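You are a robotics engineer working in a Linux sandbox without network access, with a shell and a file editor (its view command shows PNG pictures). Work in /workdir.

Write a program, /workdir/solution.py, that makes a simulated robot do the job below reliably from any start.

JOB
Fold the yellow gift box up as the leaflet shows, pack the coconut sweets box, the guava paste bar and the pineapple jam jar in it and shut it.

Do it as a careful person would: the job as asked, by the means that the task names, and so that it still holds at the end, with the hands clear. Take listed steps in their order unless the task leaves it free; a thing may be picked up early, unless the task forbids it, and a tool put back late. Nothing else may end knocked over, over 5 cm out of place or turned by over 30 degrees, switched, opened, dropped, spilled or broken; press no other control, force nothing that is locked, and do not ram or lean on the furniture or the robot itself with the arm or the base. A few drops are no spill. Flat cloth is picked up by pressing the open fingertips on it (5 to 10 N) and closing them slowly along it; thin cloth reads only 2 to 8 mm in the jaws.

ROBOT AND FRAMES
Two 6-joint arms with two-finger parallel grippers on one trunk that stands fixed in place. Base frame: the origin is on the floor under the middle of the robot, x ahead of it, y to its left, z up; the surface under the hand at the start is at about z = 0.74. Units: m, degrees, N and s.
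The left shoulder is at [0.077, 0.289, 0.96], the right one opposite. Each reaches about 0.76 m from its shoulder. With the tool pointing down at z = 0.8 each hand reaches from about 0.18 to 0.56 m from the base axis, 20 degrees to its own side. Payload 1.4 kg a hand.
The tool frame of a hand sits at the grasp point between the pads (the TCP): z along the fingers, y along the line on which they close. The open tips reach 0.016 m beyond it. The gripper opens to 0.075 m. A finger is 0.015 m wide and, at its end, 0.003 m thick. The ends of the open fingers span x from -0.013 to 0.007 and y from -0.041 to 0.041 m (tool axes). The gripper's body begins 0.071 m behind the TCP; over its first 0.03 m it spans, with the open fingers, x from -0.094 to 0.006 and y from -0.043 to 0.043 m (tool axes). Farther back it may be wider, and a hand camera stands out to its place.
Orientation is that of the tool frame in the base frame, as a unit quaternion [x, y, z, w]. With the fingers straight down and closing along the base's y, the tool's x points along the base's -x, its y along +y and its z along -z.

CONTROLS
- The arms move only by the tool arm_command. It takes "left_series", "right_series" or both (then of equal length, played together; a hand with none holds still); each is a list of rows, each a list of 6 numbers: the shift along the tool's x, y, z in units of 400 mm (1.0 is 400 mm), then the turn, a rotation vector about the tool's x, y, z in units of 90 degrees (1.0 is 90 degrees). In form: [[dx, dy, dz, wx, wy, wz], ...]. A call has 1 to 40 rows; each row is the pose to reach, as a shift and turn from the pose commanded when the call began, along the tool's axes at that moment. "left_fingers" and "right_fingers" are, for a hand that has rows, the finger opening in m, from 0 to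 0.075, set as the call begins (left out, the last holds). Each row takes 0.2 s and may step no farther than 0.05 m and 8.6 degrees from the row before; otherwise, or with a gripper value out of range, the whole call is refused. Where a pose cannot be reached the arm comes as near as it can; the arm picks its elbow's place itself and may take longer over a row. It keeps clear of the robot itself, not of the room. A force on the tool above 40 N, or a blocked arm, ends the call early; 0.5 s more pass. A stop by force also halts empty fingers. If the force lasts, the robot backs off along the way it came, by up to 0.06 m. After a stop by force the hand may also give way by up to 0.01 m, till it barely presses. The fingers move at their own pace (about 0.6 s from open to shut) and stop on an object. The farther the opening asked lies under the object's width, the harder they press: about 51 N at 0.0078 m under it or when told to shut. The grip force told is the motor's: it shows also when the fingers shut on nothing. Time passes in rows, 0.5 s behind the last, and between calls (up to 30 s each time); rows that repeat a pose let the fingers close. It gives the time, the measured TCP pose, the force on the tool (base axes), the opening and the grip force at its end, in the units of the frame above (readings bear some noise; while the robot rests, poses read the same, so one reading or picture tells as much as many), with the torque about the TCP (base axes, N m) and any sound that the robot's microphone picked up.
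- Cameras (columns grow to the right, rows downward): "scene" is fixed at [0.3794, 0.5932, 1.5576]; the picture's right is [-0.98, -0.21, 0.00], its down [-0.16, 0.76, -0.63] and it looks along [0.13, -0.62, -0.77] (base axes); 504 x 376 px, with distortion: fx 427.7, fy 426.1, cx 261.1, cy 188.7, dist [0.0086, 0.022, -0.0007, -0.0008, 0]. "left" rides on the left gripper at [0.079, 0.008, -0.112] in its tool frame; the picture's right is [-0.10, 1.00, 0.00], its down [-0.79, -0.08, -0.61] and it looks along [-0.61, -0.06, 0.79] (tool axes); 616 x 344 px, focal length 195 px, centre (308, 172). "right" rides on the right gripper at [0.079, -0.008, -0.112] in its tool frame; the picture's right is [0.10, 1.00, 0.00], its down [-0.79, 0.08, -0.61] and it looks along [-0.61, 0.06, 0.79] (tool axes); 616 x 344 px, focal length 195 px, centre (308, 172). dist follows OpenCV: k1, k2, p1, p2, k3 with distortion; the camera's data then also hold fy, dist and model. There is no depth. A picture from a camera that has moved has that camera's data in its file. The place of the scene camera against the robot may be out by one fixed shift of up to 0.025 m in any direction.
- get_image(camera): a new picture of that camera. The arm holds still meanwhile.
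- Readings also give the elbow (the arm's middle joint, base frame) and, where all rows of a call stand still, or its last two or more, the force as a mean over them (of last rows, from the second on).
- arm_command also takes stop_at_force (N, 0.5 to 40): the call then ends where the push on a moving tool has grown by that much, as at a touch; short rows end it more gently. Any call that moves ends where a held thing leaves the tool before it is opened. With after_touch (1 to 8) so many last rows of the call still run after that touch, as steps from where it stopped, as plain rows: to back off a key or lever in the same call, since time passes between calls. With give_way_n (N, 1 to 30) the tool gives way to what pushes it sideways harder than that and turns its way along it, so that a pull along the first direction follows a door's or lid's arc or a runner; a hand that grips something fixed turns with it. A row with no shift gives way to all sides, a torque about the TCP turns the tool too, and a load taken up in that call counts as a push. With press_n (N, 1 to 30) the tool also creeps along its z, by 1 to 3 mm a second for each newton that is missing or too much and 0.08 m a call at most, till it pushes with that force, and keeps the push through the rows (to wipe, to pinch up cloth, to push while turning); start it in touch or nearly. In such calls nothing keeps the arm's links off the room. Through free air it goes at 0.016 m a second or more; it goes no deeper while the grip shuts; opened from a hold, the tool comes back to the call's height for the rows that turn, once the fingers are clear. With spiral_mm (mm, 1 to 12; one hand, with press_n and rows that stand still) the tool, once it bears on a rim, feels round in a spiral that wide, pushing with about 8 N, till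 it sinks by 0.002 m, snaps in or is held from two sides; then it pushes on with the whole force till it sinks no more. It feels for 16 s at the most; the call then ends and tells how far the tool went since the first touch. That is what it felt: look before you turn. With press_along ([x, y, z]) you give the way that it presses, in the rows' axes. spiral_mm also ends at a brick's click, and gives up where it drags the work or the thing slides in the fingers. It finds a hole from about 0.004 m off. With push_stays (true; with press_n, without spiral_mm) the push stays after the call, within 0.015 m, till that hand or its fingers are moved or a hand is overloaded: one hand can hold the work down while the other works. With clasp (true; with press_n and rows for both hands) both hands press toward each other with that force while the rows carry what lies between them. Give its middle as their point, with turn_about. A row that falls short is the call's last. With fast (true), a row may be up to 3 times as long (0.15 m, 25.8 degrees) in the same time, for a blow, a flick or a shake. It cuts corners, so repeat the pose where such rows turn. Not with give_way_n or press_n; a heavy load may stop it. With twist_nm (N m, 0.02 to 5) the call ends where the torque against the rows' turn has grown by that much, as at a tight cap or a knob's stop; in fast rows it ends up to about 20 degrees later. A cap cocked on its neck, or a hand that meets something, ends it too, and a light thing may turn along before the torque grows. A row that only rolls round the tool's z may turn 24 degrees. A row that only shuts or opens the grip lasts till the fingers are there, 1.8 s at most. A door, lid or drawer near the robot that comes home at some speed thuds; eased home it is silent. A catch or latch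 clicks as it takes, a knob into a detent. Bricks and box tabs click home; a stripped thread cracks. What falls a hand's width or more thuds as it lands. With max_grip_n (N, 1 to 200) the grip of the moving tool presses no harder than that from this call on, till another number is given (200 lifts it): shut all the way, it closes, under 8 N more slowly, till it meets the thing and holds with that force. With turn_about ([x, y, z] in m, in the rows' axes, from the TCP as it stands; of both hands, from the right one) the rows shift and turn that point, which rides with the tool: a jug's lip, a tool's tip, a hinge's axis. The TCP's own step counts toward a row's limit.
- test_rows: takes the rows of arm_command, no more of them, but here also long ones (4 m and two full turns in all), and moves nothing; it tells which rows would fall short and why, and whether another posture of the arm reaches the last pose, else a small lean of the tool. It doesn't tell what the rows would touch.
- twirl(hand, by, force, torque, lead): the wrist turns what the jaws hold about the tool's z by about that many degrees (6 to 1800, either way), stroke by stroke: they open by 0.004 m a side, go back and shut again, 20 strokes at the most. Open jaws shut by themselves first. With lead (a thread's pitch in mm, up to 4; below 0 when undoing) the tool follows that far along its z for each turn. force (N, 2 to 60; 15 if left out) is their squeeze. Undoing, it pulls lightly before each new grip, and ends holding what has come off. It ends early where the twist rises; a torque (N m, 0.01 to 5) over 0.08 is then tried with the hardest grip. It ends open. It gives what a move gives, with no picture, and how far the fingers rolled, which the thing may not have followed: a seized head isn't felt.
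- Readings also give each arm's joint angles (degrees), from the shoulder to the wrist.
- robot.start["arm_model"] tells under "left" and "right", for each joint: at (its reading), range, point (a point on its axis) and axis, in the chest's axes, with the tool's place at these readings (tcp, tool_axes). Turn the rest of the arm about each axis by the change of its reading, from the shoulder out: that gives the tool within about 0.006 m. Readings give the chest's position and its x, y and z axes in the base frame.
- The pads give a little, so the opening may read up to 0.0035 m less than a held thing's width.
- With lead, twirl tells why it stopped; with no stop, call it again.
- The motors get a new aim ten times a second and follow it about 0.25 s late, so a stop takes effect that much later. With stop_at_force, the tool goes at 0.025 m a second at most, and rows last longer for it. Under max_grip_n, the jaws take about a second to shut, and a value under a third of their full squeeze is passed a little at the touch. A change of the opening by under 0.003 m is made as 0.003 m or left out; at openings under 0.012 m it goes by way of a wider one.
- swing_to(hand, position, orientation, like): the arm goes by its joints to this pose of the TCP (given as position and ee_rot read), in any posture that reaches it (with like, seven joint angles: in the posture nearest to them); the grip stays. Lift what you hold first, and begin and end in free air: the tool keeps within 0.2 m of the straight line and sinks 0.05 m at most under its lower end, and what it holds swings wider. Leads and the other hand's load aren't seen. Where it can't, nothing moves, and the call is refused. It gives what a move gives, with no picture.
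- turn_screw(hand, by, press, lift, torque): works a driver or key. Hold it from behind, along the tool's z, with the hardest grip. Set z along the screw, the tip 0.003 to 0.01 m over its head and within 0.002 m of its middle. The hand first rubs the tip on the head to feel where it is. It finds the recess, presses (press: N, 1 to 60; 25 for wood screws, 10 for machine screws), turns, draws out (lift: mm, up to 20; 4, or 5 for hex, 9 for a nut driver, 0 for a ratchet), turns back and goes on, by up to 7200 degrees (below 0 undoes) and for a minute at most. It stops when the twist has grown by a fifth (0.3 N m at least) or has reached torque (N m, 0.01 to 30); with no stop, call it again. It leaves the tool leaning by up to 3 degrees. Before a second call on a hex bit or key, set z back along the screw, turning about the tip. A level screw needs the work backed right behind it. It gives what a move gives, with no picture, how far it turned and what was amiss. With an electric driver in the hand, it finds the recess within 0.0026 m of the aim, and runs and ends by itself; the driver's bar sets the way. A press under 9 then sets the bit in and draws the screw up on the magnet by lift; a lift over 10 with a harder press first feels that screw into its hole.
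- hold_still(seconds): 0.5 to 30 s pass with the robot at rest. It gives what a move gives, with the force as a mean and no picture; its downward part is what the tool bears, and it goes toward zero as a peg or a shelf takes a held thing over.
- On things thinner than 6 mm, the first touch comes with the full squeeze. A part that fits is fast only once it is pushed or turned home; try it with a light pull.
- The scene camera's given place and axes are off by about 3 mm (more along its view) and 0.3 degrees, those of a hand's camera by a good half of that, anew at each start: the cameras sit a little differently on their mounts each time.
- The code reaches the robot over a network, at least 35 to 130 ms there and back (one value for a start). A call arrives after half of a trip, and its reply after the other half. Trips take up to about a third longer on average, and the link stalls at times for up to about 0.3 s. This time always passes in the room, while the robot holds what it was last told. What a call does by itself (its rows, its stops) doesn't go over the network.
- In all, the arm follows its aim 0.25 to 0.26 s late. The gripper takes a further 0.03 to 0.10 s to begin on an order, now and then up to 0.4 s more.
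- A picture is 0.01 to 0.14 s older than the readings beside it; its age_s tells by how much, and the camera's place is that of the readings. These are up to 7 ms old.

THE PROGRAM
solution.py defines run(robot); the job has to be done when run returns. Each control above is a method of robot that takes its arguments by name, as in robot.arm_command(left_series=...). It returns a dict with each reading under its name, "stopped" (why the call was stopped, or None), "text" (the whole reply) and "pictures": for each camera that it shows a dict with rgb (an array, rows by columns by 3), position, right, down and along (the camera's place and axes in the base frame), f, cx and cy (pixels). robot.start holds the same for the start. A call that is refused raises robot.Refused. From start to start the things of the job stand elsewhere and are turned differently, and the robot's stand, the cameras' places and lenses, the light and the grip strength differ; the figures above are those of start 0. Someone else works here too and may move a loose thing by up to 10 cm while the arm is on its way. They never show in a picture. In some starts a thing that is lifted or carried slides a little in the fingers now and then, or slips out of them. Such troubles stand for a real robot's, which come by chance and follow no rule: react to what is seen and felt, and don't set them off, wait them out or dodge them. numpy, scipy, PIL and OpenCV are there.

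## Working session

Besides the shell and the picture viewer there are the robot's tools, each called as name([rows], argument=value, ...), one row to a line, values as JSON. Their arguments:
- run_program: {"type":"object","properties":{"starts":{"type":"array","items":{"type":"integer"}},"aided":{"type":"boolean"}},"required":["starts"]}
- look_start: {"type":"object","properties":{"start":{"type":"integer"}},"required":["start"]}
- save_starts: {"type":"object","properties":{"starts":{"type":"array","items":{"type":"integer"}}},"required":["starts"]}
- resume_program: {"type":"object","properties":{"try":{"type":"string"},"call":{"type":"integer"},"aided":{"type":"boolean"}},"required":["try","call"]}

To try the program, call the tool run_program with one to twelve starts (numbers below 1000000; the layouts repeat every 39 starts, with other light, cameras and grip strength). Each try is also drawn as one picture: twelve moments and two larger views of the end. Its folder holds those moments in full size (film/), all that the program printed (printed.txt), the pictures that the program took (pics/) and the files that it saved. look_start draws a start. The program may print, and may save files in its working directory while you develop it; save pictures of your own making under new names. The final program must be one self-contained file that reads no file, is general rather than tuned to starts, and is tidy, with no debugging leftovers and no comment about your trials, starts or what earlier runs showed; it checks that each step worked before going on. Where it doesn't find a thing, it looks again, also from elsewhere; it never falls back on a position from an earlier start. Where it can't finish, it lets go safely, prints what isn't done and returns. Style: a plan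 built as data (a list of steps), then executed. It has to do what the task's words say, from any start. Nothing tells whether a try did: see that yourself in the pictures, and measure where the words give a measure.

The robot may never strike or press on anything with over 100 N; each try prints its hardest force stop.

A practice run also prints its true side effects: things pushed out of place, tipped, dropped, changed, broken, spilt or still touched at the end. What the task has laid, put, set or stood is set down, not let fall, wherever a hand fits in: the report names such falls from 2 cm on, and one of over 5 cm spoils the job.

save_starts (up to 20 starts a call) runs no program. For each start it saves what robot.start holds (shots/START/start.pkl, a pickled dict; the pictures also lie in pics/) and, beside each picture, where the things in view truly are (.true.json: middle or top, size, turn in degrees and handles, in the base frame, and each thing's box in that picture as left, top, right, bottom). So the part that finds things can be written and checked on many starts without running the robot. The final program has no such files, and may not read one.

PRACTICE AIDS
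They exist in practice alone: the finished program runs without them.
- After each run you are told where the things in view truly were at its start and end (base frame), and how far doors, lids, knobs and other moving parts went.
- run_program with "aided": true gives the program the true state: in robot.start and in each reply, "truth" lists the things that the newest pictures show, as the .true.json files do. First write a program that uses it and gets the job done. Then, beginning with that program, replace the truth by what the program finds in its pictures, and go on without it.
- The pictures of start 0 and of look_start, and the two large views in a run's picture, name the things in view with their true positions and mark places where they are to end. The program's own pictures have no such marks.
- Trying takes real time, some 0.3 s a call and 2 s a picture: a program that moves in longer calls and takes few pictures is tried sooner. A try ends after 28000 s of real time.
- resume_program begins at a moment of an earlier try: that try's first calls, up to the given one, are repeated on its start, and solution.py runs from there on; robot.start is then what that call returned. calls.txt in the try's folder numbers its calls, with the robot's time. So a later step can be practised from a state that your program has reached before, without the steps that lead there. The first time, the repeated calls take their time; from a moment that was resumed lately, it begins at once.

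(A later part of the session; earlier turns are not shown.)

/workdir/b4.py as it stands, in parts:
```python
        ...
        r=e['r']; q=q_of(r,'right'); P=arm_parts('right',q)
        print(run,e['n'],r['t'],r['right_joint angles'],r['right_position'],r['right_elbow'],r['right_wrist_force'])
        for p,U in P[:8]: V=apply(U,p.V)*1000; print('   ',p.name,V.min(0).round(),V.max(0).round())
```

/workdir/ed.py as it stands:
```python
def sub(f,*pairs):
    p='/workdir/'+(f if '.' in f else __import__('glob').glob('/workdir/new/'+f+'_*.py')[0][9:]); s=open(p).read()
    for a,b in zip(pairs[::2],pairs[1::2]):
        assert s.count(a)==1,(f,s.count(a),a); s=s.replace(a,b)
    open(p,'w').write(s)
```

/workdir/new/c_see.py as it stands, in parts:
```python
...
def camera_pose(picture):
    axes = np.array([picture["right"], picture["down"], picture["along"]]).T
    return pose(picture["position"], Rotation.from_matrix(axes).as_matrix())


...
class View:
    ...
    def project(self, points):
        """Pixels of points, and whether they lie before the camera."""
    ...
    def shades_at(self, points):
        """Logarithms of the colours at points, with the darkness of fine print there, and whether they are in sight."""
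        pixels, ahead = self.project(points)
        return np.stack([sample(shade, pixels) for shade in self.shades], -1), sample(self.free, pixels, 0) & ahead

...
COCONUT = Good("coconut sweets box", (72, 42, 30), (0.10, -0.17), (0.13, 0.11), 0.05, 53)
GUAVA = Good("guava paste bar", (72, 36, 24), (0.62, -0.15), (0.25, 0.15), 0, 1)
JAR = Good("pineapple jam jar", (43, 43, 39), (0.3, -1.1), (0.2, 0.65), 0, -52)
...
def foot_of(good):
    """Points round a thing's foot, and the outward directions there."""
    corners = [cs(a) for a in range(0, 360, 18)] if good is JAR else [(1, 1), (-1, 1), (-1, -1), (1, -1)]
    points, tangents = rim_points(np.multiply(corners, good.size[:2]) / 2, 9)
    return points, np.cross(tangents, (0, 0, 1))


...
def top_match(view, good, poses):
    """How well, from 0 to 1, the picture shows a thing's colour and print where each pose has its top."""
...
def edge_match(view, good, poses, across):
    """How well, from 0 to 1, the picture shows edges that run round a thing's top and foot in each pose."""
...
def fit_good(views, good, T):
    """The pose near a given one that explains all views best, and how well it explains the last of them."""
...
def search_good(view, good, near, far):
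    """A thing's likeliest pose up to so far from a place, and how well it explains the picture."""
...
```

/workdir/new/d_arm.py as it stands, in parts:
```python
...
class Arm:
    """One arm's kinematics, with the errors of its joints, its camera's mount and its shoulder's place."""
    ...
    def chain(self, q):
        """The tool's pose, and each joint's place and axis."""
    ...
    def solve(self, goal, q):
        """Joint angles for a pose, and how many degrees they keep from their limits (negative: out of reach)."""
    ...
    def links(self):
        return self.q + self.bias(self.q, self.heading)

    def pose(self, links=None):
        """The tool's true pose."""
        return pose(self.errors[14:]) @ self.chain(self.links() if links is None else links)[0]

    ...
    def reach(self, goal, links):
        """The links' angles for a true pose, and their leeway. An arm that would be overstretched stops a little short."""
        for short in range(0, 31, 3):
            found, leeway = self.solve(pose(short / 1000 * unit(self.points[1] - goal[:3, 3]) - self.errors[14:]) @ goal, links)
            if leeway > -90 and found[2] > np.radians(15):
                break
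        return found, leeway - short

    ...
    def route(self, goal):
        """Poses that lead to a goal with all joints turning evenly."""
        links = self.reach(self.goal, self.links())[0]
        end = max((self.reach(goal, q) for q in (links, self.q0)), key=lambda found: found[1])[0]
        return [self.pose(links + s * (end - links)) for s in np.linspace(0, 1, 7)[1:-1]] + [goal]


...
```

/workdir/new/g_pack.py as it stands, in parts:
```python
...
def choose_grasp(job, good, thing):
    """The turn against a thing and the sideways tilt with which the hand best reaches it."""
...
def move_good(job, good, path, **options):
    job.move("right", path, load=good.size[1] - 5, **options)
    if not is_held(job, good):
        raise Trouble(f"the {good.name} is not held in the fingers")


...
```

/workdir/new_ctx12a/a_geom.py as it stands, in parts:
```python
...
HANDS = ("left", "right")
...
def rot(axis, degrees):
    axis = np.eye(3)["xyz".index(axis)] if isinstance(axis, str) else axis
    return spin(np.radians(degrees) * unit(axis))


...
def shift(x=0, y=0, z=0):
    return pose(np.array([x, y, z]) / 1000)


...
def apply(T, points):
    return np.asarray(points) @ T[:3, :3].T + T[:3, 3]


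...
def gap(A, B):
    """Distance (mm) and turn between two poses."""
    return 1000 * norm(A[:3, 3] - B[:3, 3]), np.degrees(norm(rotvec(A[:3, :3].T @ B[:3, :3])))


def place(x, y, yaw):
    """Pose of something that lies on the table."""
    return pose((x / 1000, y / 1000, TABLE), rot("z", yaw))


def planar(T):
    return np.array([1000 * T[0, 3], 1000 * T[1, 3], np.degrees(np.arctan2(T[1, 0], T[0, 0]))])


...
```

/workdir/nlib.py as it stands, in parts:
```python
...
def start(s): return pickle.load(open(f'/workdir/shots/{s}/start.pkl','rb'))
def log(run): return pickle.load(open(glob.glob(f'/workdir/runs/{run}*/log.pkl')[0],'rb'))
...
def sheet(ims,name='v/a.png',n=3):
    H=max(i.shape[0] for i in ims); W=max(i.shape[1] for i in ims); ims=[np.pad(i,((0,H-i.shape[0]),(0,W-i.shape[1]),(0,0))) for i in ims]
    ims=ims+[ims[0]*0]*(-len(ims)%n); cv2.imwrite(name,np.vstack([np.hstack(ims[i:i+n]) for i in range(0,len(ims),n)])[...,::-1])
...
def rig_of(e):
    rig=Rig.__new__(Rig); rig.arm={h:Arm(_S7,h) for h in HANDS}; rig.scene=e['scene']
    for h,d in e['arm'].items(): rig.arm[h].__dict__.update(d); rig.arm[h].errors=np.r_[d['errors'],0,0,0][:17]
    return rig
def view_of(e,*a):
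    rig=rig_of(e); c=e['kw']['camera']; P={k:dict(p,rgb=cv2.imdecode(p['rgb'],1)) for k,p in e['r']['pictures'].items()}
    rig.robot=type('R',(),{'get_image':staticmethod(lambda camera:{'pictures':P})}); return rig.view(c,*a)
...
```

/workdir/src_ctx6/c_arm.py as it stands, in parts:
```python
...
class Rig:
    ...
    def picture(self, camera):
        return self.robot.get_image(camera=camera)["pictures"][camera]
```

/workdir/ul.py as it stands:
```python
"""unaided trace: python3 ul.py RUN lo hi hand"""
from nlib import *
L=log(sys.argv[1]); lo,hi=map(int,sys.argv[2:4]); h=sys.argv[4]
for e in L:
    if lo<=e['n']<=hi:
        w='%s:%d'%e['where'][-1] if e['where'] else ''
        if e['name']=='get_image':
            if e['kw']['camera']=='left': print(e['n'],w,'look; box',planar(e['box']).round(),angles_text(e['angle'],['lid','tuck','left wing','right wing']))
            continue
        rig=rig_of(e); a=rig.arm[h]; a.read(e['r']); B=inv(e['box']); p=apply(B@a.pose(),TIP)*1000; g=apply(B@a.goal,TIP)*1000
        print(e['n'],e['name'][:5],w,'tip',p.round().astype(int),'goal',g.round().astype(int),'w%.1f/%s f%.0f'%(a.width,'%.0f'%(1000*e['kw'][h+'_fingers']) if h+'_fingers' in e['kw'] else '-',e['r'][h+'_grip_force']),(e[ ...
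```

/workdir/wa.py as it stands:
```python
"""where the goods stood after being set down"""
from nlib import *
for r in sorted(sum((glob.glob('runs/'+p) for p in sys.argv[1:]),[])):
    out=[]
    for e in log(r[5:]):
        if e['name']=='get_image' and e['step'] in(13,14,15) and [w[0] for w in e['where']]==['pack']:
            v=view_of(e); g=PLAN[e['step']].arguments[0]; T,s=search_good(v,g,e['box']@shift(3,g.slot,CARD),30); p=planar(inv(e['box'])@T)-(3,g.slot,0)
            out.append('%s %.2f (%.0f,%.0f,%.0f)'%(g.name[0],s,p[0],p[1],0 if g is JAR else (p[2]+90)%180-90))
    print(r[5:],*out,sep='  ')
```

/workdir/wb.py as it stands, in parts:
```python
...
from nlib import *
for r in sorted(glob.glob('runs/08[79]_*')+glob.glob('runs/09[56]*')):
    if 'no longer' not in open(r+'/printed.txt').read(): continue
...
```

```bash
cd /workdir && python3 - <<'E'
from ed import sub
sub('d','np.radians(15):','np.radians(24):','leeway - short\n','leeway - short / 2\n')
sub('g','''    move_good(job, good, shift(z=37 if outside else 4) @ job.rig.arm["right"].goal, step=15)
''','''    move_good(job, good, (shift(-15, 0, 37) if outside else shift(z=4)) @ job.rig.arm["right"].goal, step=15, hold=2)
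''')
E
cat > we.py <<'E'
"""how far the coconut can be reached"""
from nlib import *
J=type('J',(),{})(); J.rig=type('R',(),{})(); J.rig.arm={'right':Arm(start(7),'right')}; J.box=place(410,110,32)
for yaw in (60,75,90,105,120):
    row=[]
    for y in (-260,-210,-160):
        t=time.time()
        for x in range(590,760,10):
            try: t=time.time(); choose_grasp(J,COCONUT,pose((x/1000,y/1000,.75),rot('z',yaw)))
            except Trouble: break
        row.append((x-10,round(time.time()-t,1)))
    print(yaw,row)
E
python3 we.py; ./nmk "last=13,run='096_start224',first=13"
```

```text
60 [(720, 4.2), (720, 4.4), (720, 4.4)]
75 [(700, 4.1), (710, 4.3), (700, 4.0)]
90 [(670, 4.2), (680, 3.9), (680, 4.2)]
105 [(690, 3.9), (670, 3.9), (650, 4.0)]
120 [(720, 4.5), (700, 4.1), (690, 4.2)]
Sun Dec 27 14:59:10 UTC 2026
resume 096_start224 391
```

resume_program(try="096_start224", call=391)

```text
start 224: the program ran to its end; ended at 657 s after 42 calls; force stops 0; side effects: none; picture: runs/098_start224/film.png
truly, at the start (base frame, m): yellow gift box middle [0.422, 0.139, 0.741], turned -76.0 degrees; coconut sweets box middle [0.581, -0.213, 0.765], turned -93.0 degrees; yellow gift box inside top [0.426, 0.14, 0.743], turned -76.0 degrees; guava paste bar middle [0.496, -0.203, 0.762], turned -93.0 degrees; pineapple jam jar middle [0.415, -0.194, 0.769], turned -96.0 degrees; yellow gift box front wall middle [0.343, 0.119, 0.741], turned to 0.0 degrees (shut 90.0, open 0.0); yellow gift box left front ear middle [0.314, 0.235, 0.741], turned to -0.0 degrees (shut 90.0, open 0.0); yellow gift box right front ear middle [0.373, 0.003, 0.741], turned to -0.0 degrees (shut 90.0, open 0.0); yellow gift box left outer wall middle [0.391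, 0.259, 0.741], turned to -0.0 degrees (shut 90.0, open 0.0); yellow gift box left wall top middle [0.384, 0.287, 0.741], turned to 0.0 degrees (shut 90.0, open 0.0); yellow gift box right outer wall middle [0.453, 0.019, 0.741], turned to -0.0 degrees (shut 90.0, open 0.0); yellow gift box back wall middle [0.501, 0.159, 0.741], turned to -0.0 degrees (shut 90.0, open 0.0); yellow gift box left inner wall middle [0.377, 0.314, 0.741], turned to 0.0 degrees (shut 90.0, open 0.0); yellow gift box right wall top middle [0.46, -0.009, 0.741], turned to 0.0 degrees (shut 90.0, open 0.0); yellow gift box left back ear middle [0.47, 0.275, 0.741], turned to 0.0 degrees (shut 90.0, open 0.0); yellow gift box right inner wall middle [0.467, -0.037, 0.741], turned to 0.0 degrees (shut 90.0, open 0.0)
truly, at the end (base frame, m): yellow gift box middle [0.406, 0.116, 0.741], turned -60.0 degrees; coconut sweets box middle [0.384, 0.159, 0.758], turned -149.0 degrees; yellow gift box inside top [0.41, 0.118, 0.743], turned -60.0 degrees; guava paste bar middle [0.496, -0.203, 0.762], turned -93.0 degrees; pineapple jam jar middle [0.415, -0.194, 0.769], turned -96.0 degrees; yellow gift box lid middle [0.456, 0.145, 0.847], turned to 0.4 degrees (shut 90.0, open 0.0); yellow gift box tuck flap middle [0.456, 0.145, 0.924], turned to 0.9 degrees (shut 90.0, open 0.0); yellow gift box front wall middle [0.358, 0.088, 0.767], turned to 89.8 degrees (shut 90.0, open 0.0); yellow gift box right wall top middle [0.454, 0.034, 0.793], turned to 80.1 degrees (shut 90.0, open 0.0); yellow gift box left wall top middle [0.359, 0.198, 0.793], turned to 81.3 degrees (shut 90.0, open 0.0); yellow gift box right lid wing middle [0.509, 0.054, 0.849], turned to 0.4 degrees (shut 90.0, open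 0.0); yellow gift box right inner wall middle [0.452, 0.037, 0.769], turned to 99.0 degrees (shut 90.0, open 0.0); yellow gift box right outer wall middle [0.456, 0.031, 0.767], turned to 89.5 degrees (shut 90.0, open 0.0); yellow gift box back wall middle [0.456, 0.145, 0.767], turned to 89.4 degrees (shut 90.0, open 0.0); yellow gift box left inner wall middle [0.361, 0.195, 0.768], turned to 97.8 degrees (shut 90.0, open 0.0); yellow gift box left lid wing middle [0.403, 0.236, 0.849], turned to 1.3 degrees (shut 90.0, open 0.0)
truly, parts that move: yellow gift box front wall turns from 90 (shut) to 0 (open) degrees: 0 at the start, 0 to 89.8 on the way, 89.8 at the end; yellow gift box left front ear turns from 90 (shut) to 0 (open) degrees: -0 at the start, -0 to -0 on the way, -0 at the end; yellow gift box right front ear turns from 90 (shut) to 0 (open) degrees: -0 at the start, -0 to 89.5 on the way, 89.5 at the end; yellow gift box left outer wall turns from 90 (shut) to 0 (open) degrees: -0 at the start, -0 to 89.5 on the way, 89.5 at the end; yellow gift box left wall top turns from 90 (shut) to 0 (open) degrees: 0 at the start, 0 to 81.3 on the way, 81.3 at the end; yellow gift box right outer wall turns from 90 (shut) to 0 (open) degrees: -0 at the start, -0 to 89.5 on the way, 89.5 at the end; yellow gift box back wall turns from 90 (shut) to 0 (open) degrees: -0 at the start, -0 to 89.4 on the way, 89.4 at the end; yellow gift box left inner wall turns from 90 (shut) to 0 (open) degrees: 0 at the start, 0 to 97.8 on the way, 97.8 at the end
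pack the coconut sweets box: the coconut sweets box is no longer in its place
13 FAIL n408 t616  
pack the coconut sweets box: the right arm can't reach [ 0.56 -0.24  0.91]
13 FAIL n410 t621
```

```bash
cd /workdir && cat runs/098_start224/detail.txt; python3 ul.py 098_start224 402 430 right; ./nmk "last=14,run='096_start225',first=14"
```

```text
   fit 406 coco 0.11 None
   fit 406 coco 0.11 None
   fit 406 coco 0.05 None
   fit 406 coco 0.19 None
   fit 406 coco 0.05 None
13 FAIL n408 t616  
13 FAIL n410 t621  
13 ok n433 t656  
402 arm_c pack:1347 tip [ -97 -318  143] goal [ -96 -317  145] w63.4/64 f0 
404 arm_c pack:1347 tip [ -30 -359  117] goal [ -32 -355  117] w63.4/- f0 
405 arm_c pack:1347 tip [ -18 -362   74] goal [ -20 -363   82] w63.4/- f0 
407 arm_c withdraw:837 tip [ -22 -359   68] goal [ -18 -362   74] w75.0/75 f0 
408 arm_c withdraw:838 tip [ -45 -380  149] goal [ -35 -385  144] w75.0/- f0 
409 arm_c withdraw:837 tip [ -46 -379  148] goal [ -45 -380  149] w75.0/75 f0 
410 arm_c withdraw:840 tip [-255 -250  192] goal [-253 -247  190] w75.0/- f0 
411 arm_c pack:1347 tip [ -98 -318  143] goal [ -96 -317  145] w65.0/64 f0 
413 arm_c pack:1347 tip [ -27 -362  129] goal [ -33 -355  117] w65.0/- f0 
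414 arm_c pack:1347 tip [ -19 -366   90] goal [ -20 -363   82] w65.0/- f0 
416 arm_c pack:1347 tip [ -20 -366   15] goal [ -19 -367   17] w65.0/- f0 
417 arm_c pack:1347 tip [ -19 -367   16] goal [ -19 -367   17] w41.7/0 f19 
418 arm_c pack:1347 tip [ -20 -367   20] goal [ -19 -367   25] w41.7/- f19 
419 arm_c pack:1349 tip [ -38 -356   47] goal [ -32 -359   62] w41.7/- f19 
420 arm_c pack:1349 tip [ -16 -163   60] goal [ -12 -165   63] w41.7/- f20 
421 pack:1349 look; box [412. 114.  32.] lid1 tuck0 Lw0 Rw0
424 arm_c pack:1349 tip [ -2 -52  53] goal [  3 -52  56] w41.7/- f19 
425 arm_c pack:1349 tip [  3 -53  26] goal [  8 -52  29] w41.7/- f19 
426 arm_c pack:1349 tip [13 55 27] goal [14 53 26] w41.7/- f19 
427 arm_c pack:1349 tip [12 52 13] goal [14 53 14] w41.7/- f20 
428 arm_c pack:1353 tip [12 52 12] goal [14 53 14] w49.7/50 f0 
429 arm_c pack:1354 tip [-45  -2 130] goal [-45   0 130] w49.7/- f0 
430 pack:1355 look; box [414. 113.  32.] lid1 tuck0 Lw0 Rw0
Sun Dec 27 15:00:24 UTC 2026
resume 096_start225 435
```

```bash
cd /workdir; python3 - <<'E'
from nlib import *
L={e['n']:e for e in log('098_start224')}
V={n:view_of(L[n]) for n in (403,406,412,415)}
ims=[]
for a,c in ((403,406),(412,415)):
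    T,s=search_good(V[a],COCONUT,pose((0.51,-0.21,0.75)),170); print(planar(T),T[2,3],s)
    F,s=fit_good([V[a],V[c]],COCONUT,T); print(' ',planar(F),F[2,3],s, top_match(V[c],COCONUT,F[None]),edge_match(V[c],COCONUT,F[None],2))
    G,s=search_good(V[c],COCONUT,T,40); print(' ',planar(G),G[2,3],s,top_match(V[c],COCONUT,G[None]),edge_match(V[c],COCONUT,G[None],2))
    for n in (a,c):
        im=V[n].picture['rgb'].copy()
        for p in V[n].project(apply(F,foot_of(COCONUT)[0]+(0,0,.03)))[0]: cv2.circle(im,tuple(np.round(p).astype(int)),1,(0,0,255),-1)
        ims.append(im)
    pts=apply(F,0.6*foot_of(COCONUT)[0]+(0,0,.03)); sh,seen=V[c].shades_at(pts); print(np.exp(sh[:,:3]).mean(0),(sh[:,0]-sh[:,1]).mean(),(sh[:,2]-sh[:,1]).mean(),sh[:,3].mean(),seen.mean())
sheet(ims,n=2)
for n in (405,407,408,409,410): print(n,L[n]['r']['right_joint angles'])
E
```

```text
[ 590.  -211.    86.5] 0.7515 0.6395206834843817
  [ 590.  -210.5   85. ] 0.751 0.11236719186728779 [0.42] [0.24]
  [ 575.5 -248.    86. ] 0.751 0.5312553739239431 [1.] [0.53]
[217.45 208.23 194.19] 0.043395005 -0.074100986 0.02360649 1.0
[ 589. -211.   86.] 0.7515 0.684753340202493
  [ 592. -214.   86.] 0.746 0.7980755239725114 [1.] [0.81]
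  [ 591.5 -214.    86. ] 0.746 0.8022033940101492 [1.] [0.8]
[226.82 207.64 178.25] 0.090212055 -0.1540361 0.04757624 1.0
405 [1.4, 77.1, 0.0, 17.9, 83.7, 48.7, -82.2]
407 [1.5, 75.8, 0.0, 21.9, 82.1, 48.7, -82.1]
408 [-2.2, 62.9, 0.0, 29.1, 86.3, 48.5, -86.6]
409 [-2.2, 62.6, 0.0, 30.1, 86.0, 48.4, -86.6]
410 [13.3, -2.8, 0.0, 114.9, 55.6, 87.0, -5.1]
```

View /workdir/v/a.png

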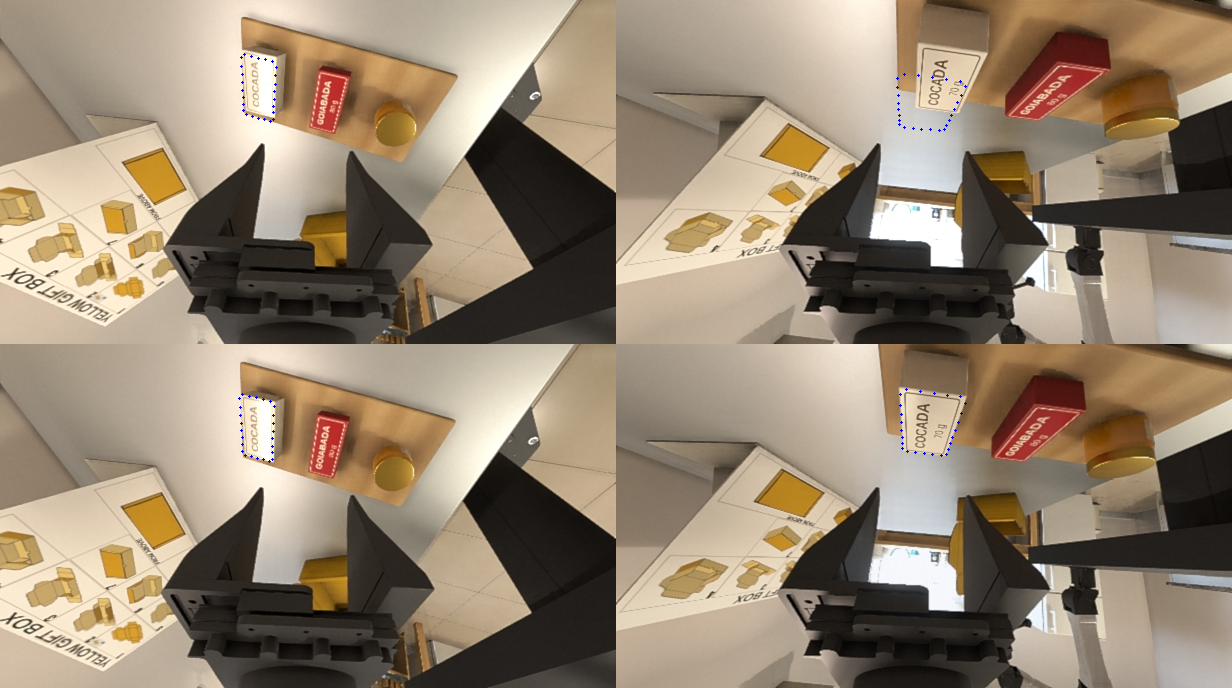

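```bash
cd /workdir && python3 - <<'E'
from nlib import *
L={e['n']:e for e in log('098_start224')}
for n in range(403,416): print(n,L[n]['name'],L[n]['r'].get('t'),L[n]['r'].get('right_joint angles'),L[n]['r'].get('right_position'))
print(L[406]['r'].keys())
# drift between last move and picture in all runs
from collections import defaultdict
D=defaultdict(list)
for r in sorted(glob.glob('runs/096*')):
    prev=None
    for e in log(r[5:]):
        if e['name']=='get_image':
            h=e['kw']['camera']
            if h in HANDS and h+'_position' in e['r']:
                A,B=(pose(x['r'][h+'_position'],Rotation.from_quat(x['r'][h+'_ee_rot']).as_matrix()) for x in (prev,e)); D[e['step']].append(gap(A,B))
        else: prev=e
for k,v in D.items(): print(k,np.max(v,0).round(1),np.mean(v,0).round(2))
E
```

```text
403 get_image None None None
404 arm_command 609.3 [0.6, 67.3, 0.0, 27.7, 83.7, 48.7, -83.0] [0.5719, -0.2176, 0.8727]
405 arm_command 610.9 [1.4, 77.1, 0.0, 17.9, 83.7, 48.7, -82.2] [0.5837, -0.2101, 0.8299]
406 get_image None None None
407 arm_command 614.1 [1.5, 75.8, 0.0, 21.9, 82.1, 48.7, -82.1] [0.5792, -0.2096, 0.8239]
408 arm_command 616.2 [-2.2, 62.9, 0.0, 29.1, 86.3, 48.5, -86.6] [0.5689, -0.2419, 0.9042]
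409 arm_command 617.8 [-2.2, 62.6, 0.0, 30.1, 86.0, 48.4, -86.6] [0.5672, -0.2418, 0.9025]
410 arm_command 621.5 [13.3, -2.8, 0.0, 114.9, 55.6, 87.0, -5.1] [0.3166, -0.2344, 0.9429]
411 arm_command 625.1 [17.7, 30.2, 0.0, 86.5, 51.5, 90.9, -71.3] [0.4867, -0.2098, 0.8942]
412 get_image None None None
413 arm_command 629.1 [0.5, 64.3, 0.0, 31.1, 81.0, 48.8, -82.6] [0.5754, -0.2185, 0.8835]
414 arm_command 630.7 [1.0, 71.2, 0.0, 26.1, 80.1, 48.8, -83.1] [0.5839, -0.2143, 0.8452]
415 get_image None None None
dict_keys(['stopped', 'text', 'taken', 'pictures'])
```

```bash
cd /workdir && python3 - <<'E'
from nlib import *
from collections import defaultdict
def drift(e):
    h=e['kw']['camera']; a=rig_of(e).arm[h]; T=camera_pose(e['r']['pictures'][h])@inv(a.mount); q=a.solve(T,a.q)[0]
    return gap(T,a.chain(a.q)[0]),np.degrees(q-a.q).round(1)
L={e['n']:e for e in log('098_start224')}
for n in (403,406,412,415): print(n,drift(L[n]),L[n]['r']['pictures']['right'].get('age_s'))
D=defaultdict(list)
for r in sorted(glob.glob('runs/096*')):
    for e in log(r[5:]):
        if e['name']=='get_image' and e['kw']['camera'] in HANDS: D[e['step']].append(drift(e)[0])
for k,v in D.items(): print(k,np.max(v,0).round(1),np.mean(v,0).round(2))
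print(L[405]['r']['text'][-300:])
E
```

```text
403 ((np.float64(1.3211618408166845), np.float64(0.1584291322217589)), array([ 0.1, -0.3,  0.5, -0.3,  0.1, -0.1])) 0.037
406 ((np.float64(1.135217561662868), np.float64(0.1534600559308625)), array([ 0. , -2.9,  5.9, -3.1,  0.1, -0.1])) 0.051
412 ((np.float64(1.3457567666392853), np.float64(0.2411928730272529)), array([ 0.1, -0.4,  0.7, -0.4,  0.2, -0. ])) 0.051
415 ((np.float64(1.110566685571616), np.float64(0.20331706390672477)), array([ 0. , -1.3,  2.5, -1.3,  0.1, -0.1])) 0.051
0 [2.1 0.4] [1.1  0.14]
1 [2.2 0.3] [0.61 0.11]
2 [2.4 0.4] [0.88 0.14]
3 [3.4 1.2] [0.81 0.18]
4 [2.  0.5] [0.74 0.14]
5 [3.1 0.4] [1.11 0.13]
6 [2.2 0.3] [1.25 0.14]
7 [1.6 0.4] [1.   0.14]
8 [2.  0.3] [1.21 0.15]
9 [1.4 0.3] [0.89 0.14]
10 [1.6 0.3] [0.93 0.14]
11 [2.2 0.5] [0.98 0.14]
12 [2.1 0.3] [0.95 0.12]
13 [1.9 0.5] [0.73 0.14]
14 [1.5 0.3] [0.77 0.13]
15 [1.5 0.3] [0.64 0.12]
16 [1.3 0.2] [0.62 0.13]
17 [2.3 0.3] [1.02 0.12]
18 [2.  0.3] [0.93 0.12]
19 [1.6 0.5] [0.72 0.13]
20 [1.5 0.3] [0.63 0.12]
21 [1.1 0.3] [0.52 0.1 ]
idth: 0.0634
right_grip_force: 0.0
right_joint angles: [1.4, 77.1, 0.0, 17.9, 83.7, 48.7, -82.2]
right_elbow: [0.3371, -0.2932, 1.019]
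right joints allow a turn about the tool's z of: [0.0, -30.0]
chest position: [-0.0001, -0.0, 0.9598]
chest axes: [[1.0, 0.0, 0.0], [0.0, 1.0, 0.0], [0.0, 0.0, 1.0]]
```

```bash
cd /workdir && python3 - <<'E'
from nlib import *
L={e['n']:e for e in log('098_start224')}
for n in (403,406,412,415):
    e=L[n]; v=view_of(e); P=camera_pose(e['r']['pictures']['right']); a=rig_of(e).arm['right']
    print(n,(v.T-P)[:3,3]*1000,gap(v.T,P),np.degrees(a.q).round(1),P[:3,3])
a=rig_of(L[406]).arm['right']
for el in range(0,40,4):
    q=a.q.copy(); q[2]=np.radians(el); _,p,_=a.chain(q); print(el,round(1000*norm(p[3]-p[1]),1),end='; ')
V=view_of(L[406])
for g in (COCONUT,GUAVA,JAR):
    for n in (403,406,412,415):
        T,s=search_good(view_of(L[n]),g,pose((0.51,-0.21,0.75)),120); print(g.name[:5],n,planar(T).round(),round(T[2,3],3),round(s,2))
E
```

```text
403 [3.01 1.15 4.  ] (np.float64(5.137358936422962), np.float64(3.31487833095628)) [ 17.7  30.5  86.   51.6  90.7 -71.3] [ 0.47 -0.29  1.  ]
406 [ 5.53 -2.11 -1.7 ] (np.float64(6.1575943825852475), np.float64(3.9795097705011777)) [  1.4  77.5  17.   84.2  48.7 -82.2] [ 0.58 -0.34  0.86]
412 [3.23 1.06 4.11] (np.float64(5.335349538582846), np.float64(3.1989255853060117)) [ 17.7  30.3  86.3  51.7  90.8 -71.3] [ 0.47 -0.29  1.  ]
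415 [ 5.39 -2.35 -1.63] (np.float64(6.09827979154545), np.float64(3.797752932204067)) [  1.   71.2  26.1  80.1  48.7 -83.1] [ 0.58 -0.35  0.88]
0 512.5; 4 514.4; 8 515.6; 12 516.2; 16 516.1; 20 515.5; 24 514.2; 28 512.3; 32 509.7; 36 506.6; cocon 403 [ 590. -211.   86.] 0.752 0.64
cocon 406 [ 576. -249.   86.] 0.752 0.54
cocon 412 [ 589. -211.   86.] 0.752 0.68
cocon 415 [ 592. -218.   87.] 0.748 0.78
guava 403 [ 505. -210.   84.] 0.747 0.81
guava 406 [ 501. -218.   86.] 0.744 0.57
guava 412 [ 504. -210.   85.] 0.746 0.79
guava 415 [ 508. -205.   87.] 0.747 0.76
pinea 403 [ 423. -198.    0.] 0.75 0.79
pinea 406 [ 425. -209.    0.] 0.747 0.65
pinea 412 [ 422. -198.    0.] 0.75 0.8
pinea 415 [ 430. -201.    0.] 0.748 0.76
```

```bash
cd /workdir && python3 - <<'E'
from nlib import *
L={e['n']:e for e in log('098_start224')}
V={n:view_of(L[n]) for n in (403,406,412,415)}
P={g:fit_good([V[412],V[415]],g,search_good(V[412],g,pose((0.51,-0.21,0.75)),120)[0])[0] for g in (COCONUT,GUAVA,JAR)}
grid=np.mgrid[-30:31:3,-30:31:3,-30:31:3].reshape(3,-1).T
for n in (406,415):
    tot=0
    for g,T in P.items():
        poses=np.repeat([T],len(grid),0); poses[:,:3,3]-=grid/1000
        s=edge_match(V[n],g,poses,3)*top_match(V[n],g,poses); tot=tot+s
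        print(n,g.name[:5],grid[np.argmax(s)],s.max().round(2))
    print(n,'all',grid[np.argmax(tot)],tot.max().round(2))
for n in (404,405,407,413,414): print(n,L[n]['r']['right_wrist_force'],L[n]['r']['right_ft_torque'],L[n]['r']['right_ee_rot'])
sheet([cv2.resize(V[n].picture['rgb'][:220,200:],None,fx=1.6,fy=1.6) for n in (406,415)],n=2)
E
```

```text
406 cocon [15 -3 15] 0.8
406 guava [12 -3  6] 0.77
406 pinea [9 3 3] 0.76
406 all [12  0  6] 1.77
415 cocon [ 0 -6  6] 0.86
415 guava [-3 -3 -3] 0.81
415 pinea [-6  6 -3] 0.81
415 all [0 0 0] 2.21
404 [2.2, 0.9, 0.7] [-0.04, 0.0, 0.0] [-0.627, 0.695, 0.258, 0.24]
405 [1.0, 0.3, -0.2] [0.01, 0.0, 0.04] [-0.627, 0.695, 0.262, 0.237]
407 [1.7, 0.0, -0.7] [0.0, 0.05, -0.02] [-0.624, 0.697, 0.268, 0.23]
413 [0.0, -0.2, 0.4] [-0.06, 0.0, 0.03] [-0.629, 0.692, 0.246, 0.253]
414 [1.0, -0.6, 1.5] [-0.01, 0.02, -0.03] [-0.632, 0.69, 0.252, 0.247]
```

View /workdir/v/a.png

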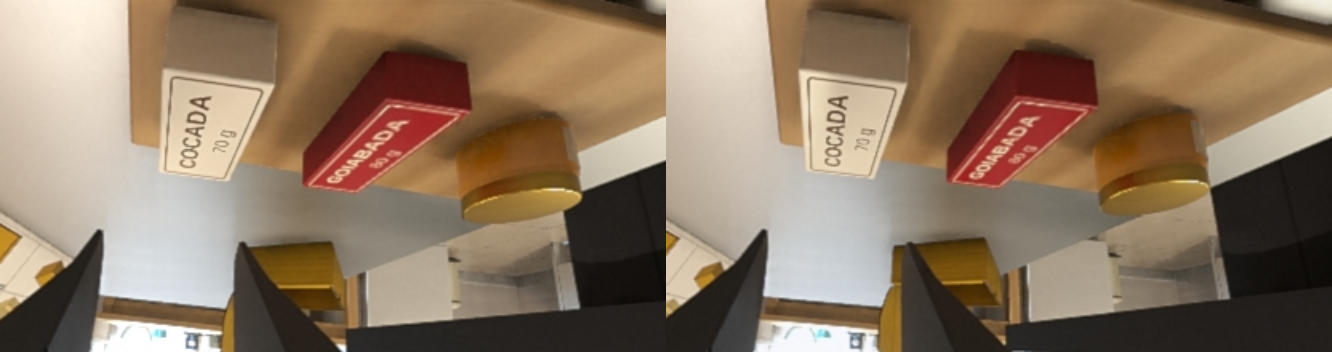

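```bash
cd /workdir && python3 - <<'E'
from ed import sub
sub('d','np.radians(24):','np.radians(35):','return found, leeway - short / 2\n','return found, min(leeway, 15 - short) if short else leeway\n',
'''        links = self.reach(self.goal, self.links())[0]
        end =''','''        self.goal, links = self.pose(), self.links()
        end =''','''"""Poses that lead to a goal with all joints turning evenly."""''','''"""Poses that lead from where the tool is to a goal, with all joints turning evenly."""''')
from nlib import *
for r in sorted(glob.glob('runs/09[56]*')):
    for e in log(r[5:]):
        if e['name']=='arm_command' and e['step'] in(1,) and e['r']['right_joint angles'][3]<45: print(r[5:],e['n'],e['where'],e['r']['right_joint angles'])
E
python3 we.py;  python3 ndry.py "(1,21,(450,105,-25),7)"
```

```text
095_start214 94 [('start_front', 975)] [42.4, 75.9, 0.0, 40.3, 65.2, 40.2, -24.4]
095_start214 96 [('start_front', 977)] [42.3, 75.6, 0.0, 40.5, 66.7, 36.6, -23.3]
096_start228 78 [('start_front', 975)] [41.7, 82.7, 0.0, 28.7, 80.1, 42.3, -34.0]
096_start228 80 [('start_front', 977)] [41.4, 81.4, 0.0, 28.6, 80.8, 38.2, -33.1]
60 [(710, 4.5), (710, 4.6), (700, 3.9)]
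75 [(690, 4.0), (690, 4.1), (690, 3.9)]
90 [(660, 4.2), (660, 4.2), (660, 4.0)]
105 [(670, 4.0), (660, 4.1), (630, 4.0)]
120 [(700, 4.2), (690, 3.9), (670, 3.8)]
1 start the front wall's crease  rows 164 states 5
2 raise the front wall  rows 60 states 68
3 raise the back wall  rows 231 states 90
      table right 13  raise_back:97 127
      box left -3 ('body', 'front') raise_back:103 140
      box right -16 ('j5', 'tuck') push_over:90<raise_back:116 163
4 turn the box toward the robot  rows 84 states 179
5 fold the right back ear in  rows 126 states 209
      box right -9 ('body', 'right wing') sweep_flap:153<<genexpr>:163<fold_flap:163 251
6 fold the right front ear in  rows 50 states 254
      box right -4 ('body', 'lid') sweep_flap:150<<genexpr>:163<fold_flap:163 268
7 fold the left back ear in  rows 156 states 274
      box left -10 ('body', 'left wing') sweep_flap:150<<genexpr>:163<fold_flap:163 321
8 fold the left front ear in  rows 50 states 329
      box left -4 ('body', 'lid') sweep_flap:150<<genexpr>:163<fold_flap:163 343
9 raise the left wall  rows 72 states 349
10 lock the left wall  rows 126 states 376
      travel left 11 ('finger', 'left top') travel:43<stays_rolled:290<lock_side:304 420
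      box left -2 ('j5', 'tuck') sink_tabs:274<lock_side:302 396
11 raise the right wall  rows 134 states 422
      box left 7 ('j5', 'tuck') pinch:107<hold:153 448
12 lock the right wall  rows 121 states 472
      box left 7 ('j5', 'tuck') hold:157 473
      travel right 18 ('finger', 'right inner') approach:75<roll_straight:239<lock_side:301 488
      box right -1 ('body', 'tuck') sink_tabs:286<lock_side:302 513
13 pack the coconut sweets box  rows 175 states 517
      box right 6 ('body', 'lid') pack:110 576
14 pack the guava paste bar  rows 127 states 581
      box right 5 ('body', 'lid') pack:110 623
15 pack the pineapple jam jar  rows 122 states 628
      box right 5 ('body', 'lid') pack:110 668
16 turn the box back  rows 74 states 673
17 fold the right wing in  rows 124 states 700
18 fold the left wing in  rows 155 states 745
19 fold the tuck flap  rows 142 states 801
      travel left 16 ('finger', 'left wing') approach:75<pinch:104<hold:153 820
      travel right 20 ('finger', 'tuck') travel:43<approach:75<fold_tuck:8 836
20 shut the lid  rows 162 states 853
      box left 10 ('body', 'tuck') shut_lid:62 890
21 press the lid home  rows 48 states 914
```

```bash
cd /workdir && ./nmk "last=15,run='096_start224',first=13"
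```

```text
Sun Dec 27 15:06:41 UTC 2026
resume 096_start224 391
```

resume_program(try="096_start224", call=391)

```text
start 224: the program ran to its end; ended at 712 s after 81 calls; force stops 0; side effects: none; picture: runs/099_start224/film.png
truly, at the start (base frame, m): yellow gift box middle [0.422, 0.139, 0.741], turned -76.0 degrees; coconut sweets box middle [0.581, -0.213, 0.765], turned -93.0 degrees; yellow gift box inside top [0.426, 0.14, 0.743], turned -76.0 degrees; guava paste bar middle [0.496, -0.203, 0.762], turned -93.0 degrees; pineapple jam jar middle [0.415, -0.194, 0.769], turned -96.0 degrees; yellow gift box front wall middle [0.343, 0.119, 0.741], turned to 0.0 degrees (shut 90.0, open 0.0); yellow gift box left front ear middle [0.314, 0.235, 0.741], turned to -0.0 degrees (shut 90.0, open 0.0); yellow gift box right front ear middle [0.373, 0.003, 0.741], turned to -0.0 degrees (shut 90.0, open 0.0); yellow gift box left outer wall middle [0.391, 0.259, 0.741], turned to -0.0 degrees (shut 90.0, open 0.0); yellow gift box left wall top middle [0.384, 0.287, 0.741], turned to 0.0 degrees (shut 90.0, open 0.0); yellow gift box right outer wall middle [0.453, 0.019, 0.741], turned to -0.0 degrees (shut 90.0, open 0.0); yellow gift box back wall middle [0.501, 0.159, 0.741], turned to -0.0 degrees (shut 90.0, open 0.0); yellow gift box left inner wall middle [0.377, 0.314, 0.741], turned to 0.0 degrees (shut 90.0, open 0.0); yellow gift box right wall top middle [0.46, -0.009, 0.741], turned to 0.0 degrees (shut 90.0, open 0.0); yellow gift box left back ear middle [0.47, 0.275, 0.741], turned to 0.0 degrees (shut 90.0, open 0.0); yellow gift box right inner wall middle [0.467, -0.037, 0.741], turned to 0.0 degrees (shut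 90.0, open 0.0)
truly, at the end (base frame, m): yellow gift box middle [0.405, 0.116, 0.741], turned -60.0 degrees; coconut sweets box middle [0.385, 0.162, 0.758], turned -149.0 degrees; yellow gift box inside top [0.409, 0.118, 0.743], turned -60.0 degrees; guava paste bar middle [0.414, 0.126, 0.755], turned -154.0 degrees; pineapple jam jar middle [0.433, 0.075, 0.762], turned -126.0 degrees; yellow gift box front wall middle [0.356, 0.087, 0.767], turned to 89.8 degrees (shut 90.0, open 0.0); yellow gift box lid middle [0.455, 0.144, 0.847], turned to 0.4 degrees (shut 90.0, open 0.0); yellow gift box tuck flap middle [0.455, 0.144, 0.924], turned to 0.9 degrees (shut 90.0, open 0.0); yellow gift box left wall top middle [0.358, 0.198, 0.793], turned to 81.3 degrees (shut 90.0, open 0.0); yellow gift box right wall top middle [0.453, 0.033, 0.793], turned to 80.1 degrees (shut 90.0, open 0.0); yellow gift box left inner wall middle [0.36, 0.195, 0.768], turned to 97.8 degrees (shut 90.0, open 0.0); yellow gift box left lid wing middle [0.402, 0.235, 0.849], turned to 1.3 degrees (shut 90.0, open 0.0); yellow gift box right inner wall middle [0.451, 0.036, 0.769], turned to 99.0 degrees (shut 90.0, open 0.0); yellow gift box left outer wall middle [0.356, 0.201, 0.767], turned to 89.5 degrees (shut 90.0, open 0.0); yellow gift box right lid wing middle [0.507, 0.053, 0.849], turned to 0.4 degrees (shut 90.0, open 0.0); yellow gift box back wall middle [0.454, 0.144, 0.767], turned to 89.4 degrees (shut 90.0, open 0.0)
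truly, parts that move: yellow gift box front wall turns from 90 (shut) to 0 (open) degrees: 0 at the start, 0 to 89.8 on the way, 89.8 at the end; yellow gift box left front ear turns from 90 (shut) to 0 (open) degrees: -0 at the start, -0 to -0 on the way, -0 at the end; yellow gift box right front ear turns from 90 (shut) to 0 (open) degrees: -0 at the start, -0 to 89.5 on the way, 89.5 at the end; yellow gift box left outer wall turns from 90 (shut) to 0 (open) degrees: -0 at the start, -0 to 89.5 on the way, 89.5 at the end; yellow gift box left wall top turns from 90 (shut) to 0 (open) degrees: 0 at the start, 0 to 81.3 on the way, 81.3 at the end; yellow gift box right outer wall turns from 90 (shut) to 0 (open) degrees: -0 at the start, -0 to 89.5 on the way, 89.5 at the end; yellow gift box back wall turns from 90 (shut) to 0 (open) degrees: -0 at the start, -0 to 89.4 on the way, 89.4 at the end; yellow gift box left inner wall turns from 90 (shut) to 0 (open) degrees: 0 at the start, 0 to 97.8 on the way, 97.8 at the end
```

```bash
cd /workdir && cat runs/099_start224/detail.txt; python3 ul.py 099_start224 402 412 right; python3 wa.py '099*'; ./nmk "last=14,run='096_start225',first=14"
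```

```text
13 ok n424 t636  
14 ok n448 t675  
15 ok n472 t711  
402 arm_c pack:1347 tip [ -97 -319  143] goal [ -97 -317  145] w63.4/64 f0 
404 arm_c pack:1347 tip [ -33 -358  118] goal [ -32 -355  117] w63.4/- f0 
405 arm_c pack:1347 tip [ -18 -362   81] goal [ -20 -363   82] w63.4/- f0 
407 arm_c pack:1347 tip [ -23 -365   15] goal [ -22 -367   18] w63.4/- f0 
408 arm_c pack:1347 tip [ -22 -366   17] goal [ -22 -367   18] w42.4/0 f20 
409 arm_c pack:1347 tip [ -24 -365   20] goal [ -22 -367   26] w42.4/- f20 
410 arm_c pack:1349 tip [ -36 -358   59] goal [ -34 -359   63] w42.4/- f20 
411 arm_c pack:1349 tip [ -14 -164   59] goal [ -12 -165   63] w41.7/- f20 
412 pack:1349 look; box [412. 115.  32.] lid1 tuck0 Lw0 Rw0
099_start224  c 0.90 (4,-2,1)  g 0.67 (8,-3,0)  p 0.69 (-3,3,0)
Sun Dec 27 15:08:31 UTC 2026
resume 096_start225 435
```

resume_program(try="096_start225", call=435)

```text
start 225: the program ran to its end; ended at 709 s after 38 calls; force stops 0; side effects: none; picture: runs/100_start225/film.png
truly, at the start (base frame, m): yellow gift box middle [0.417, 0.124, 0.741], turned -114.0 degrees; coconut sweets box middle [0.578, -0.201, 0.765], turned -81.0 degrees; yellow gift box inside top [0.421, 0.122, 0.743], turned -114.0 degrees; guava paste bar middle [0.493, -0.21, 0.762], turned -81.0 degrees; pineapple jam jar middle [0.412, -0.218, 0.769], turned -84.0 degrees; yellow gift box right front ear middle [0.295, 0.047, 0.741], turned to -0.0 degrees (shut 90.0, open 0.0); yellow gift box front wall middle [0.342, 0.157, 0.741], turned to 0.0 degrees (shut 90.0, open 0.0); yellow gift box right outer wall middle [0.366, 0.01, 0.741], turned to -0.0 degrees (shut 90.0, open 0.0); yellow gift box right wall top middle [0.355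, -0.016, 0.741], turned to 0.0 degrees (shut 90.0, open 0.0); yellow gift box right inner wall middle [0.343, -0.042, 0.741], turned to 0.0 degrees (shut 90.0, open 0.0); sweets board middle [0.493, -0.21, 0.745], turned -84.0 degrees; yellow gift box right back ear middle [0.442, -0.019, 0.741], turned to 0.0 degrees (shut 90.0, open 0.0); yellow gift box back wall middle [0.492, 0.09, 0.741], turned to -0.0 degrees (shut 90.0, open 0.0); yellow gift box left front ear middle [0.392, 0.266, 0.741], turned to -0.0 degrees (shut 90.0, open 0.0); yellow gift box left outer wall middle [0.468, 0.237, 0.741], turned to -0.0 degrees (shut 90.0, open 0.0); yellow gift box left wall top middle [0.479, 0.263, 0.741], turned to 0.0 degrees (shut 90.0, open 0.0)
truly, at the end (base frame, m): yellow gift box middle [0.415, 0.121, 0.741], turned -59.0 degrees; coconut sweets box middle [0.386, 0.166, 0.758], turned -148.0 degrees; yellow gift box inside top [0.418, 0.123, 0.743], turned -59.0 degrees; guava paste bar middle [0.42, 0.121, 0.755], turned -148.0 degrees; pineapple jam jar middle [0.412, -0.218, 0.769], turned -84.0 degrees; yellow gift box front wall middle [0.366, 0.092, 0.767], turned to 89.3 degrees (shut 90.0, open 0.0); yellow gift box lid middle [0.463, 0.151, 0.847], turned to 0.5 degrees (shut 90.0, open 0.0); yellow gift box tuck flap middle [0.463, 0.151, 0.924], turned to 0.9 degrees (shut 90.0, open 0.0); yellow gift box right wall top middle [0.464, 0.04, 0.793], turned to 82.8 degrees (shut 90.0, open 0.0); yellow gift box left wall top middle [0.365, 0.202, 0.793], turned to 82.2 degrees (shut 90.0, open 0.0); yellow gift box right inner wall middle [0.462, 0.043, 0.768], turned to 96.3 degrees (shut 90.0, open 0.0); yellow gift box right lid wing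 middle [0.518, 0.061, 0.849], turned to 0.1 degrees (shut 90.0, open 0.0); yellow gift box left inner wall middle [0.367, 0.199, 0.768], turned to 96.9 degrees (shut 90.0, open 0.0); yellow gift box left lid wing middle [0.408, 0.241, 0.849], turned to 1.3 degrees (shut 90.0, open 0.0); yellow gift box back wall middle [0.463, 0.151, 0.767], turned to 89.4 degrees (shut 90.0, open 0.0); yellow gift box right outer wall middle [0.466, 0.037, 0.767], turned to 89.5 degrees (shut 90.0, open 0.0)
truly, parts that move: yellow gift box right front ear turns from 90 (shut) to 0 (open) degrees: -0 at the start, -0 to 157.6 on the way, 89.5 at the end; yellow gift box front wall turns from 90 (shut) to 0 (open) degrees: 0 at the start, 0 to 96.9 on the way, 89.3 at the end; yellow gift box right outer wall turns from 90 (shut) to 0 (open) degrees: -0 at the start, -0.5 to 90.5 on the way, 89.5 at the end; yellow gift box right wall top turns from 90 (shut) to 0 (open) degrees: 0 at the start, 0 to 98.4 on the way, 82.8 at the end; yellow gift box right inner wall turns from 90 (shut) to 0 (open) degrees: 0 at the start, 0 to 109.2 on the way, 96.3 at the end; yellow gift box right back ear turns from 90 (shut) to 0 (open) degrees: 0 at the start, -28.1 to 157 on the way, 89.5 at the end; yellow gift box back wall turns from 90 (shut) to 0 (open) degrees: -0 at the start, -0 to 148.1 on the way, 89.4 at the end; yellow gift box left front ear turns from 90 (shut) to 0 (open) degrees: -0 at the start, -0 to 159.1 on the way, 89.5 at the end
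pack the guava paste bar: the move was stopped: stopped in row 6 (right hand): the held thing left the tool; the commanded pose is now the measured one
14 FAIL n450 t674
```

```bash
cd /workdir && cat runs/100_start225/detail.txt; python3 ul.py 100_start225 443 470 right;  ./nmk "last=12,run='096_start227',first=12"
```

```text
   fit 441 guav 0.56 None
  ! 446 stopped in row 6 (right hand): the held thing left [('pack', 1349)]
14 FAIL n450 t674  
14 ok n473 t708  
443 arm_c pack:1347 tip [-108 -323   15] goal [-106 -324   18] w36.0/0 f19 
444 arm_c pack:1347 tip [-108 -322   22] goal [-106 -324   26] w36.0/- f18 
445 arm_c pack:1349 tip [-120 -315   60] goal [-119 -316   63] w36.0/- f18 
446 arm_c pack:1349 tip [ -70 -249   64] goal [ -12 -165   63] w12.5/- f0 row 6 (right hand): the held thing left the tool;
447 swing pack:1349 tip [ -71 -249   63] goal [ -12 -165   63] w0.0/- f39 
448 arm_c withdraw:837 tip [ -71 -248   62] goal [ -71 -249   63] w0.0/0 f39 
449 arm_c withdraw:838 tip [ -94 -267  131] goal [ -94 -266  133] w0.0/- f39 
450 arm_c withdraw:840 tip [-254 -259  192] goal [-254 -259  190] w0.0/- f40 
451 arm_c pack:1347 tip [ -97 -328  143] goal [ -96 -327  145] w58.3/58 f0 
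453 arm_c pack:1347 tip [-112 -263  108] goal [-111 -262  110] w58.3/- f0 
454 arm_c pack:1347 tip [-100 -269   72] goal [ -98 -270   75] w58.3/- f0 
456 arm_c pack:1347 tip [-101 -270   14] goal [ -98 -271   16] w58.3/- f0 
457 arm_c pack:1347 tip [ -99 -271   15] goal [ -98 -271   16] w35.7/0 f19 
458 arm_c pack:1347 tip [-101 -270   21] goal [ -98 -271   24] w35.7/- f19 
459 arm_c pack:1349 tip [-112 -262   60] goal [-111 -263   61] w35.7/- f19 
460 arm_c pack:1349 tip [ -13 -166   61] goal [ -12 -165   63] w35.7/- f19 
461 pack:1349 look; box [409. 124.  32.] lid1 tuck0 Lw0 Rw0
464 arm_c pack:1349 tip [  2 -52  55] goal [  3 -52  56] w35.7/- f18 
465 arm_c pack:1349 tip [  2 -53  26] goal [  8 -52  29] w35.7/- f19 
466 arm_c pack:1349 tip [14  3 27] goal [14  1 26] w35.7/- f19 
467 arm_c pack:1349 tip [12  0 13] goal [14  1 14] w35.7/- f19 
468 arm_c pack:1353 tip [13  3 13] goal [14  1 14] w43.8/44 f0 
469 arm_c pack:1354 tip [-47   0 129] goal [-45   0 130] w43.8/- f0 
470 pack:1355 look; box [408. 122.  32.] lid1 tuck0 Lw0 Rw0
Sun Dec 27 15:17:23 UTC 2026
resume 096_start227 369
```

```bash
cd /workdir && ./nmk "last=12,run='096_start227',first=12,at=398"
```

```text
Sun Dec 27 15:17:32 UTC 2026
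resume 096_start227 369
```

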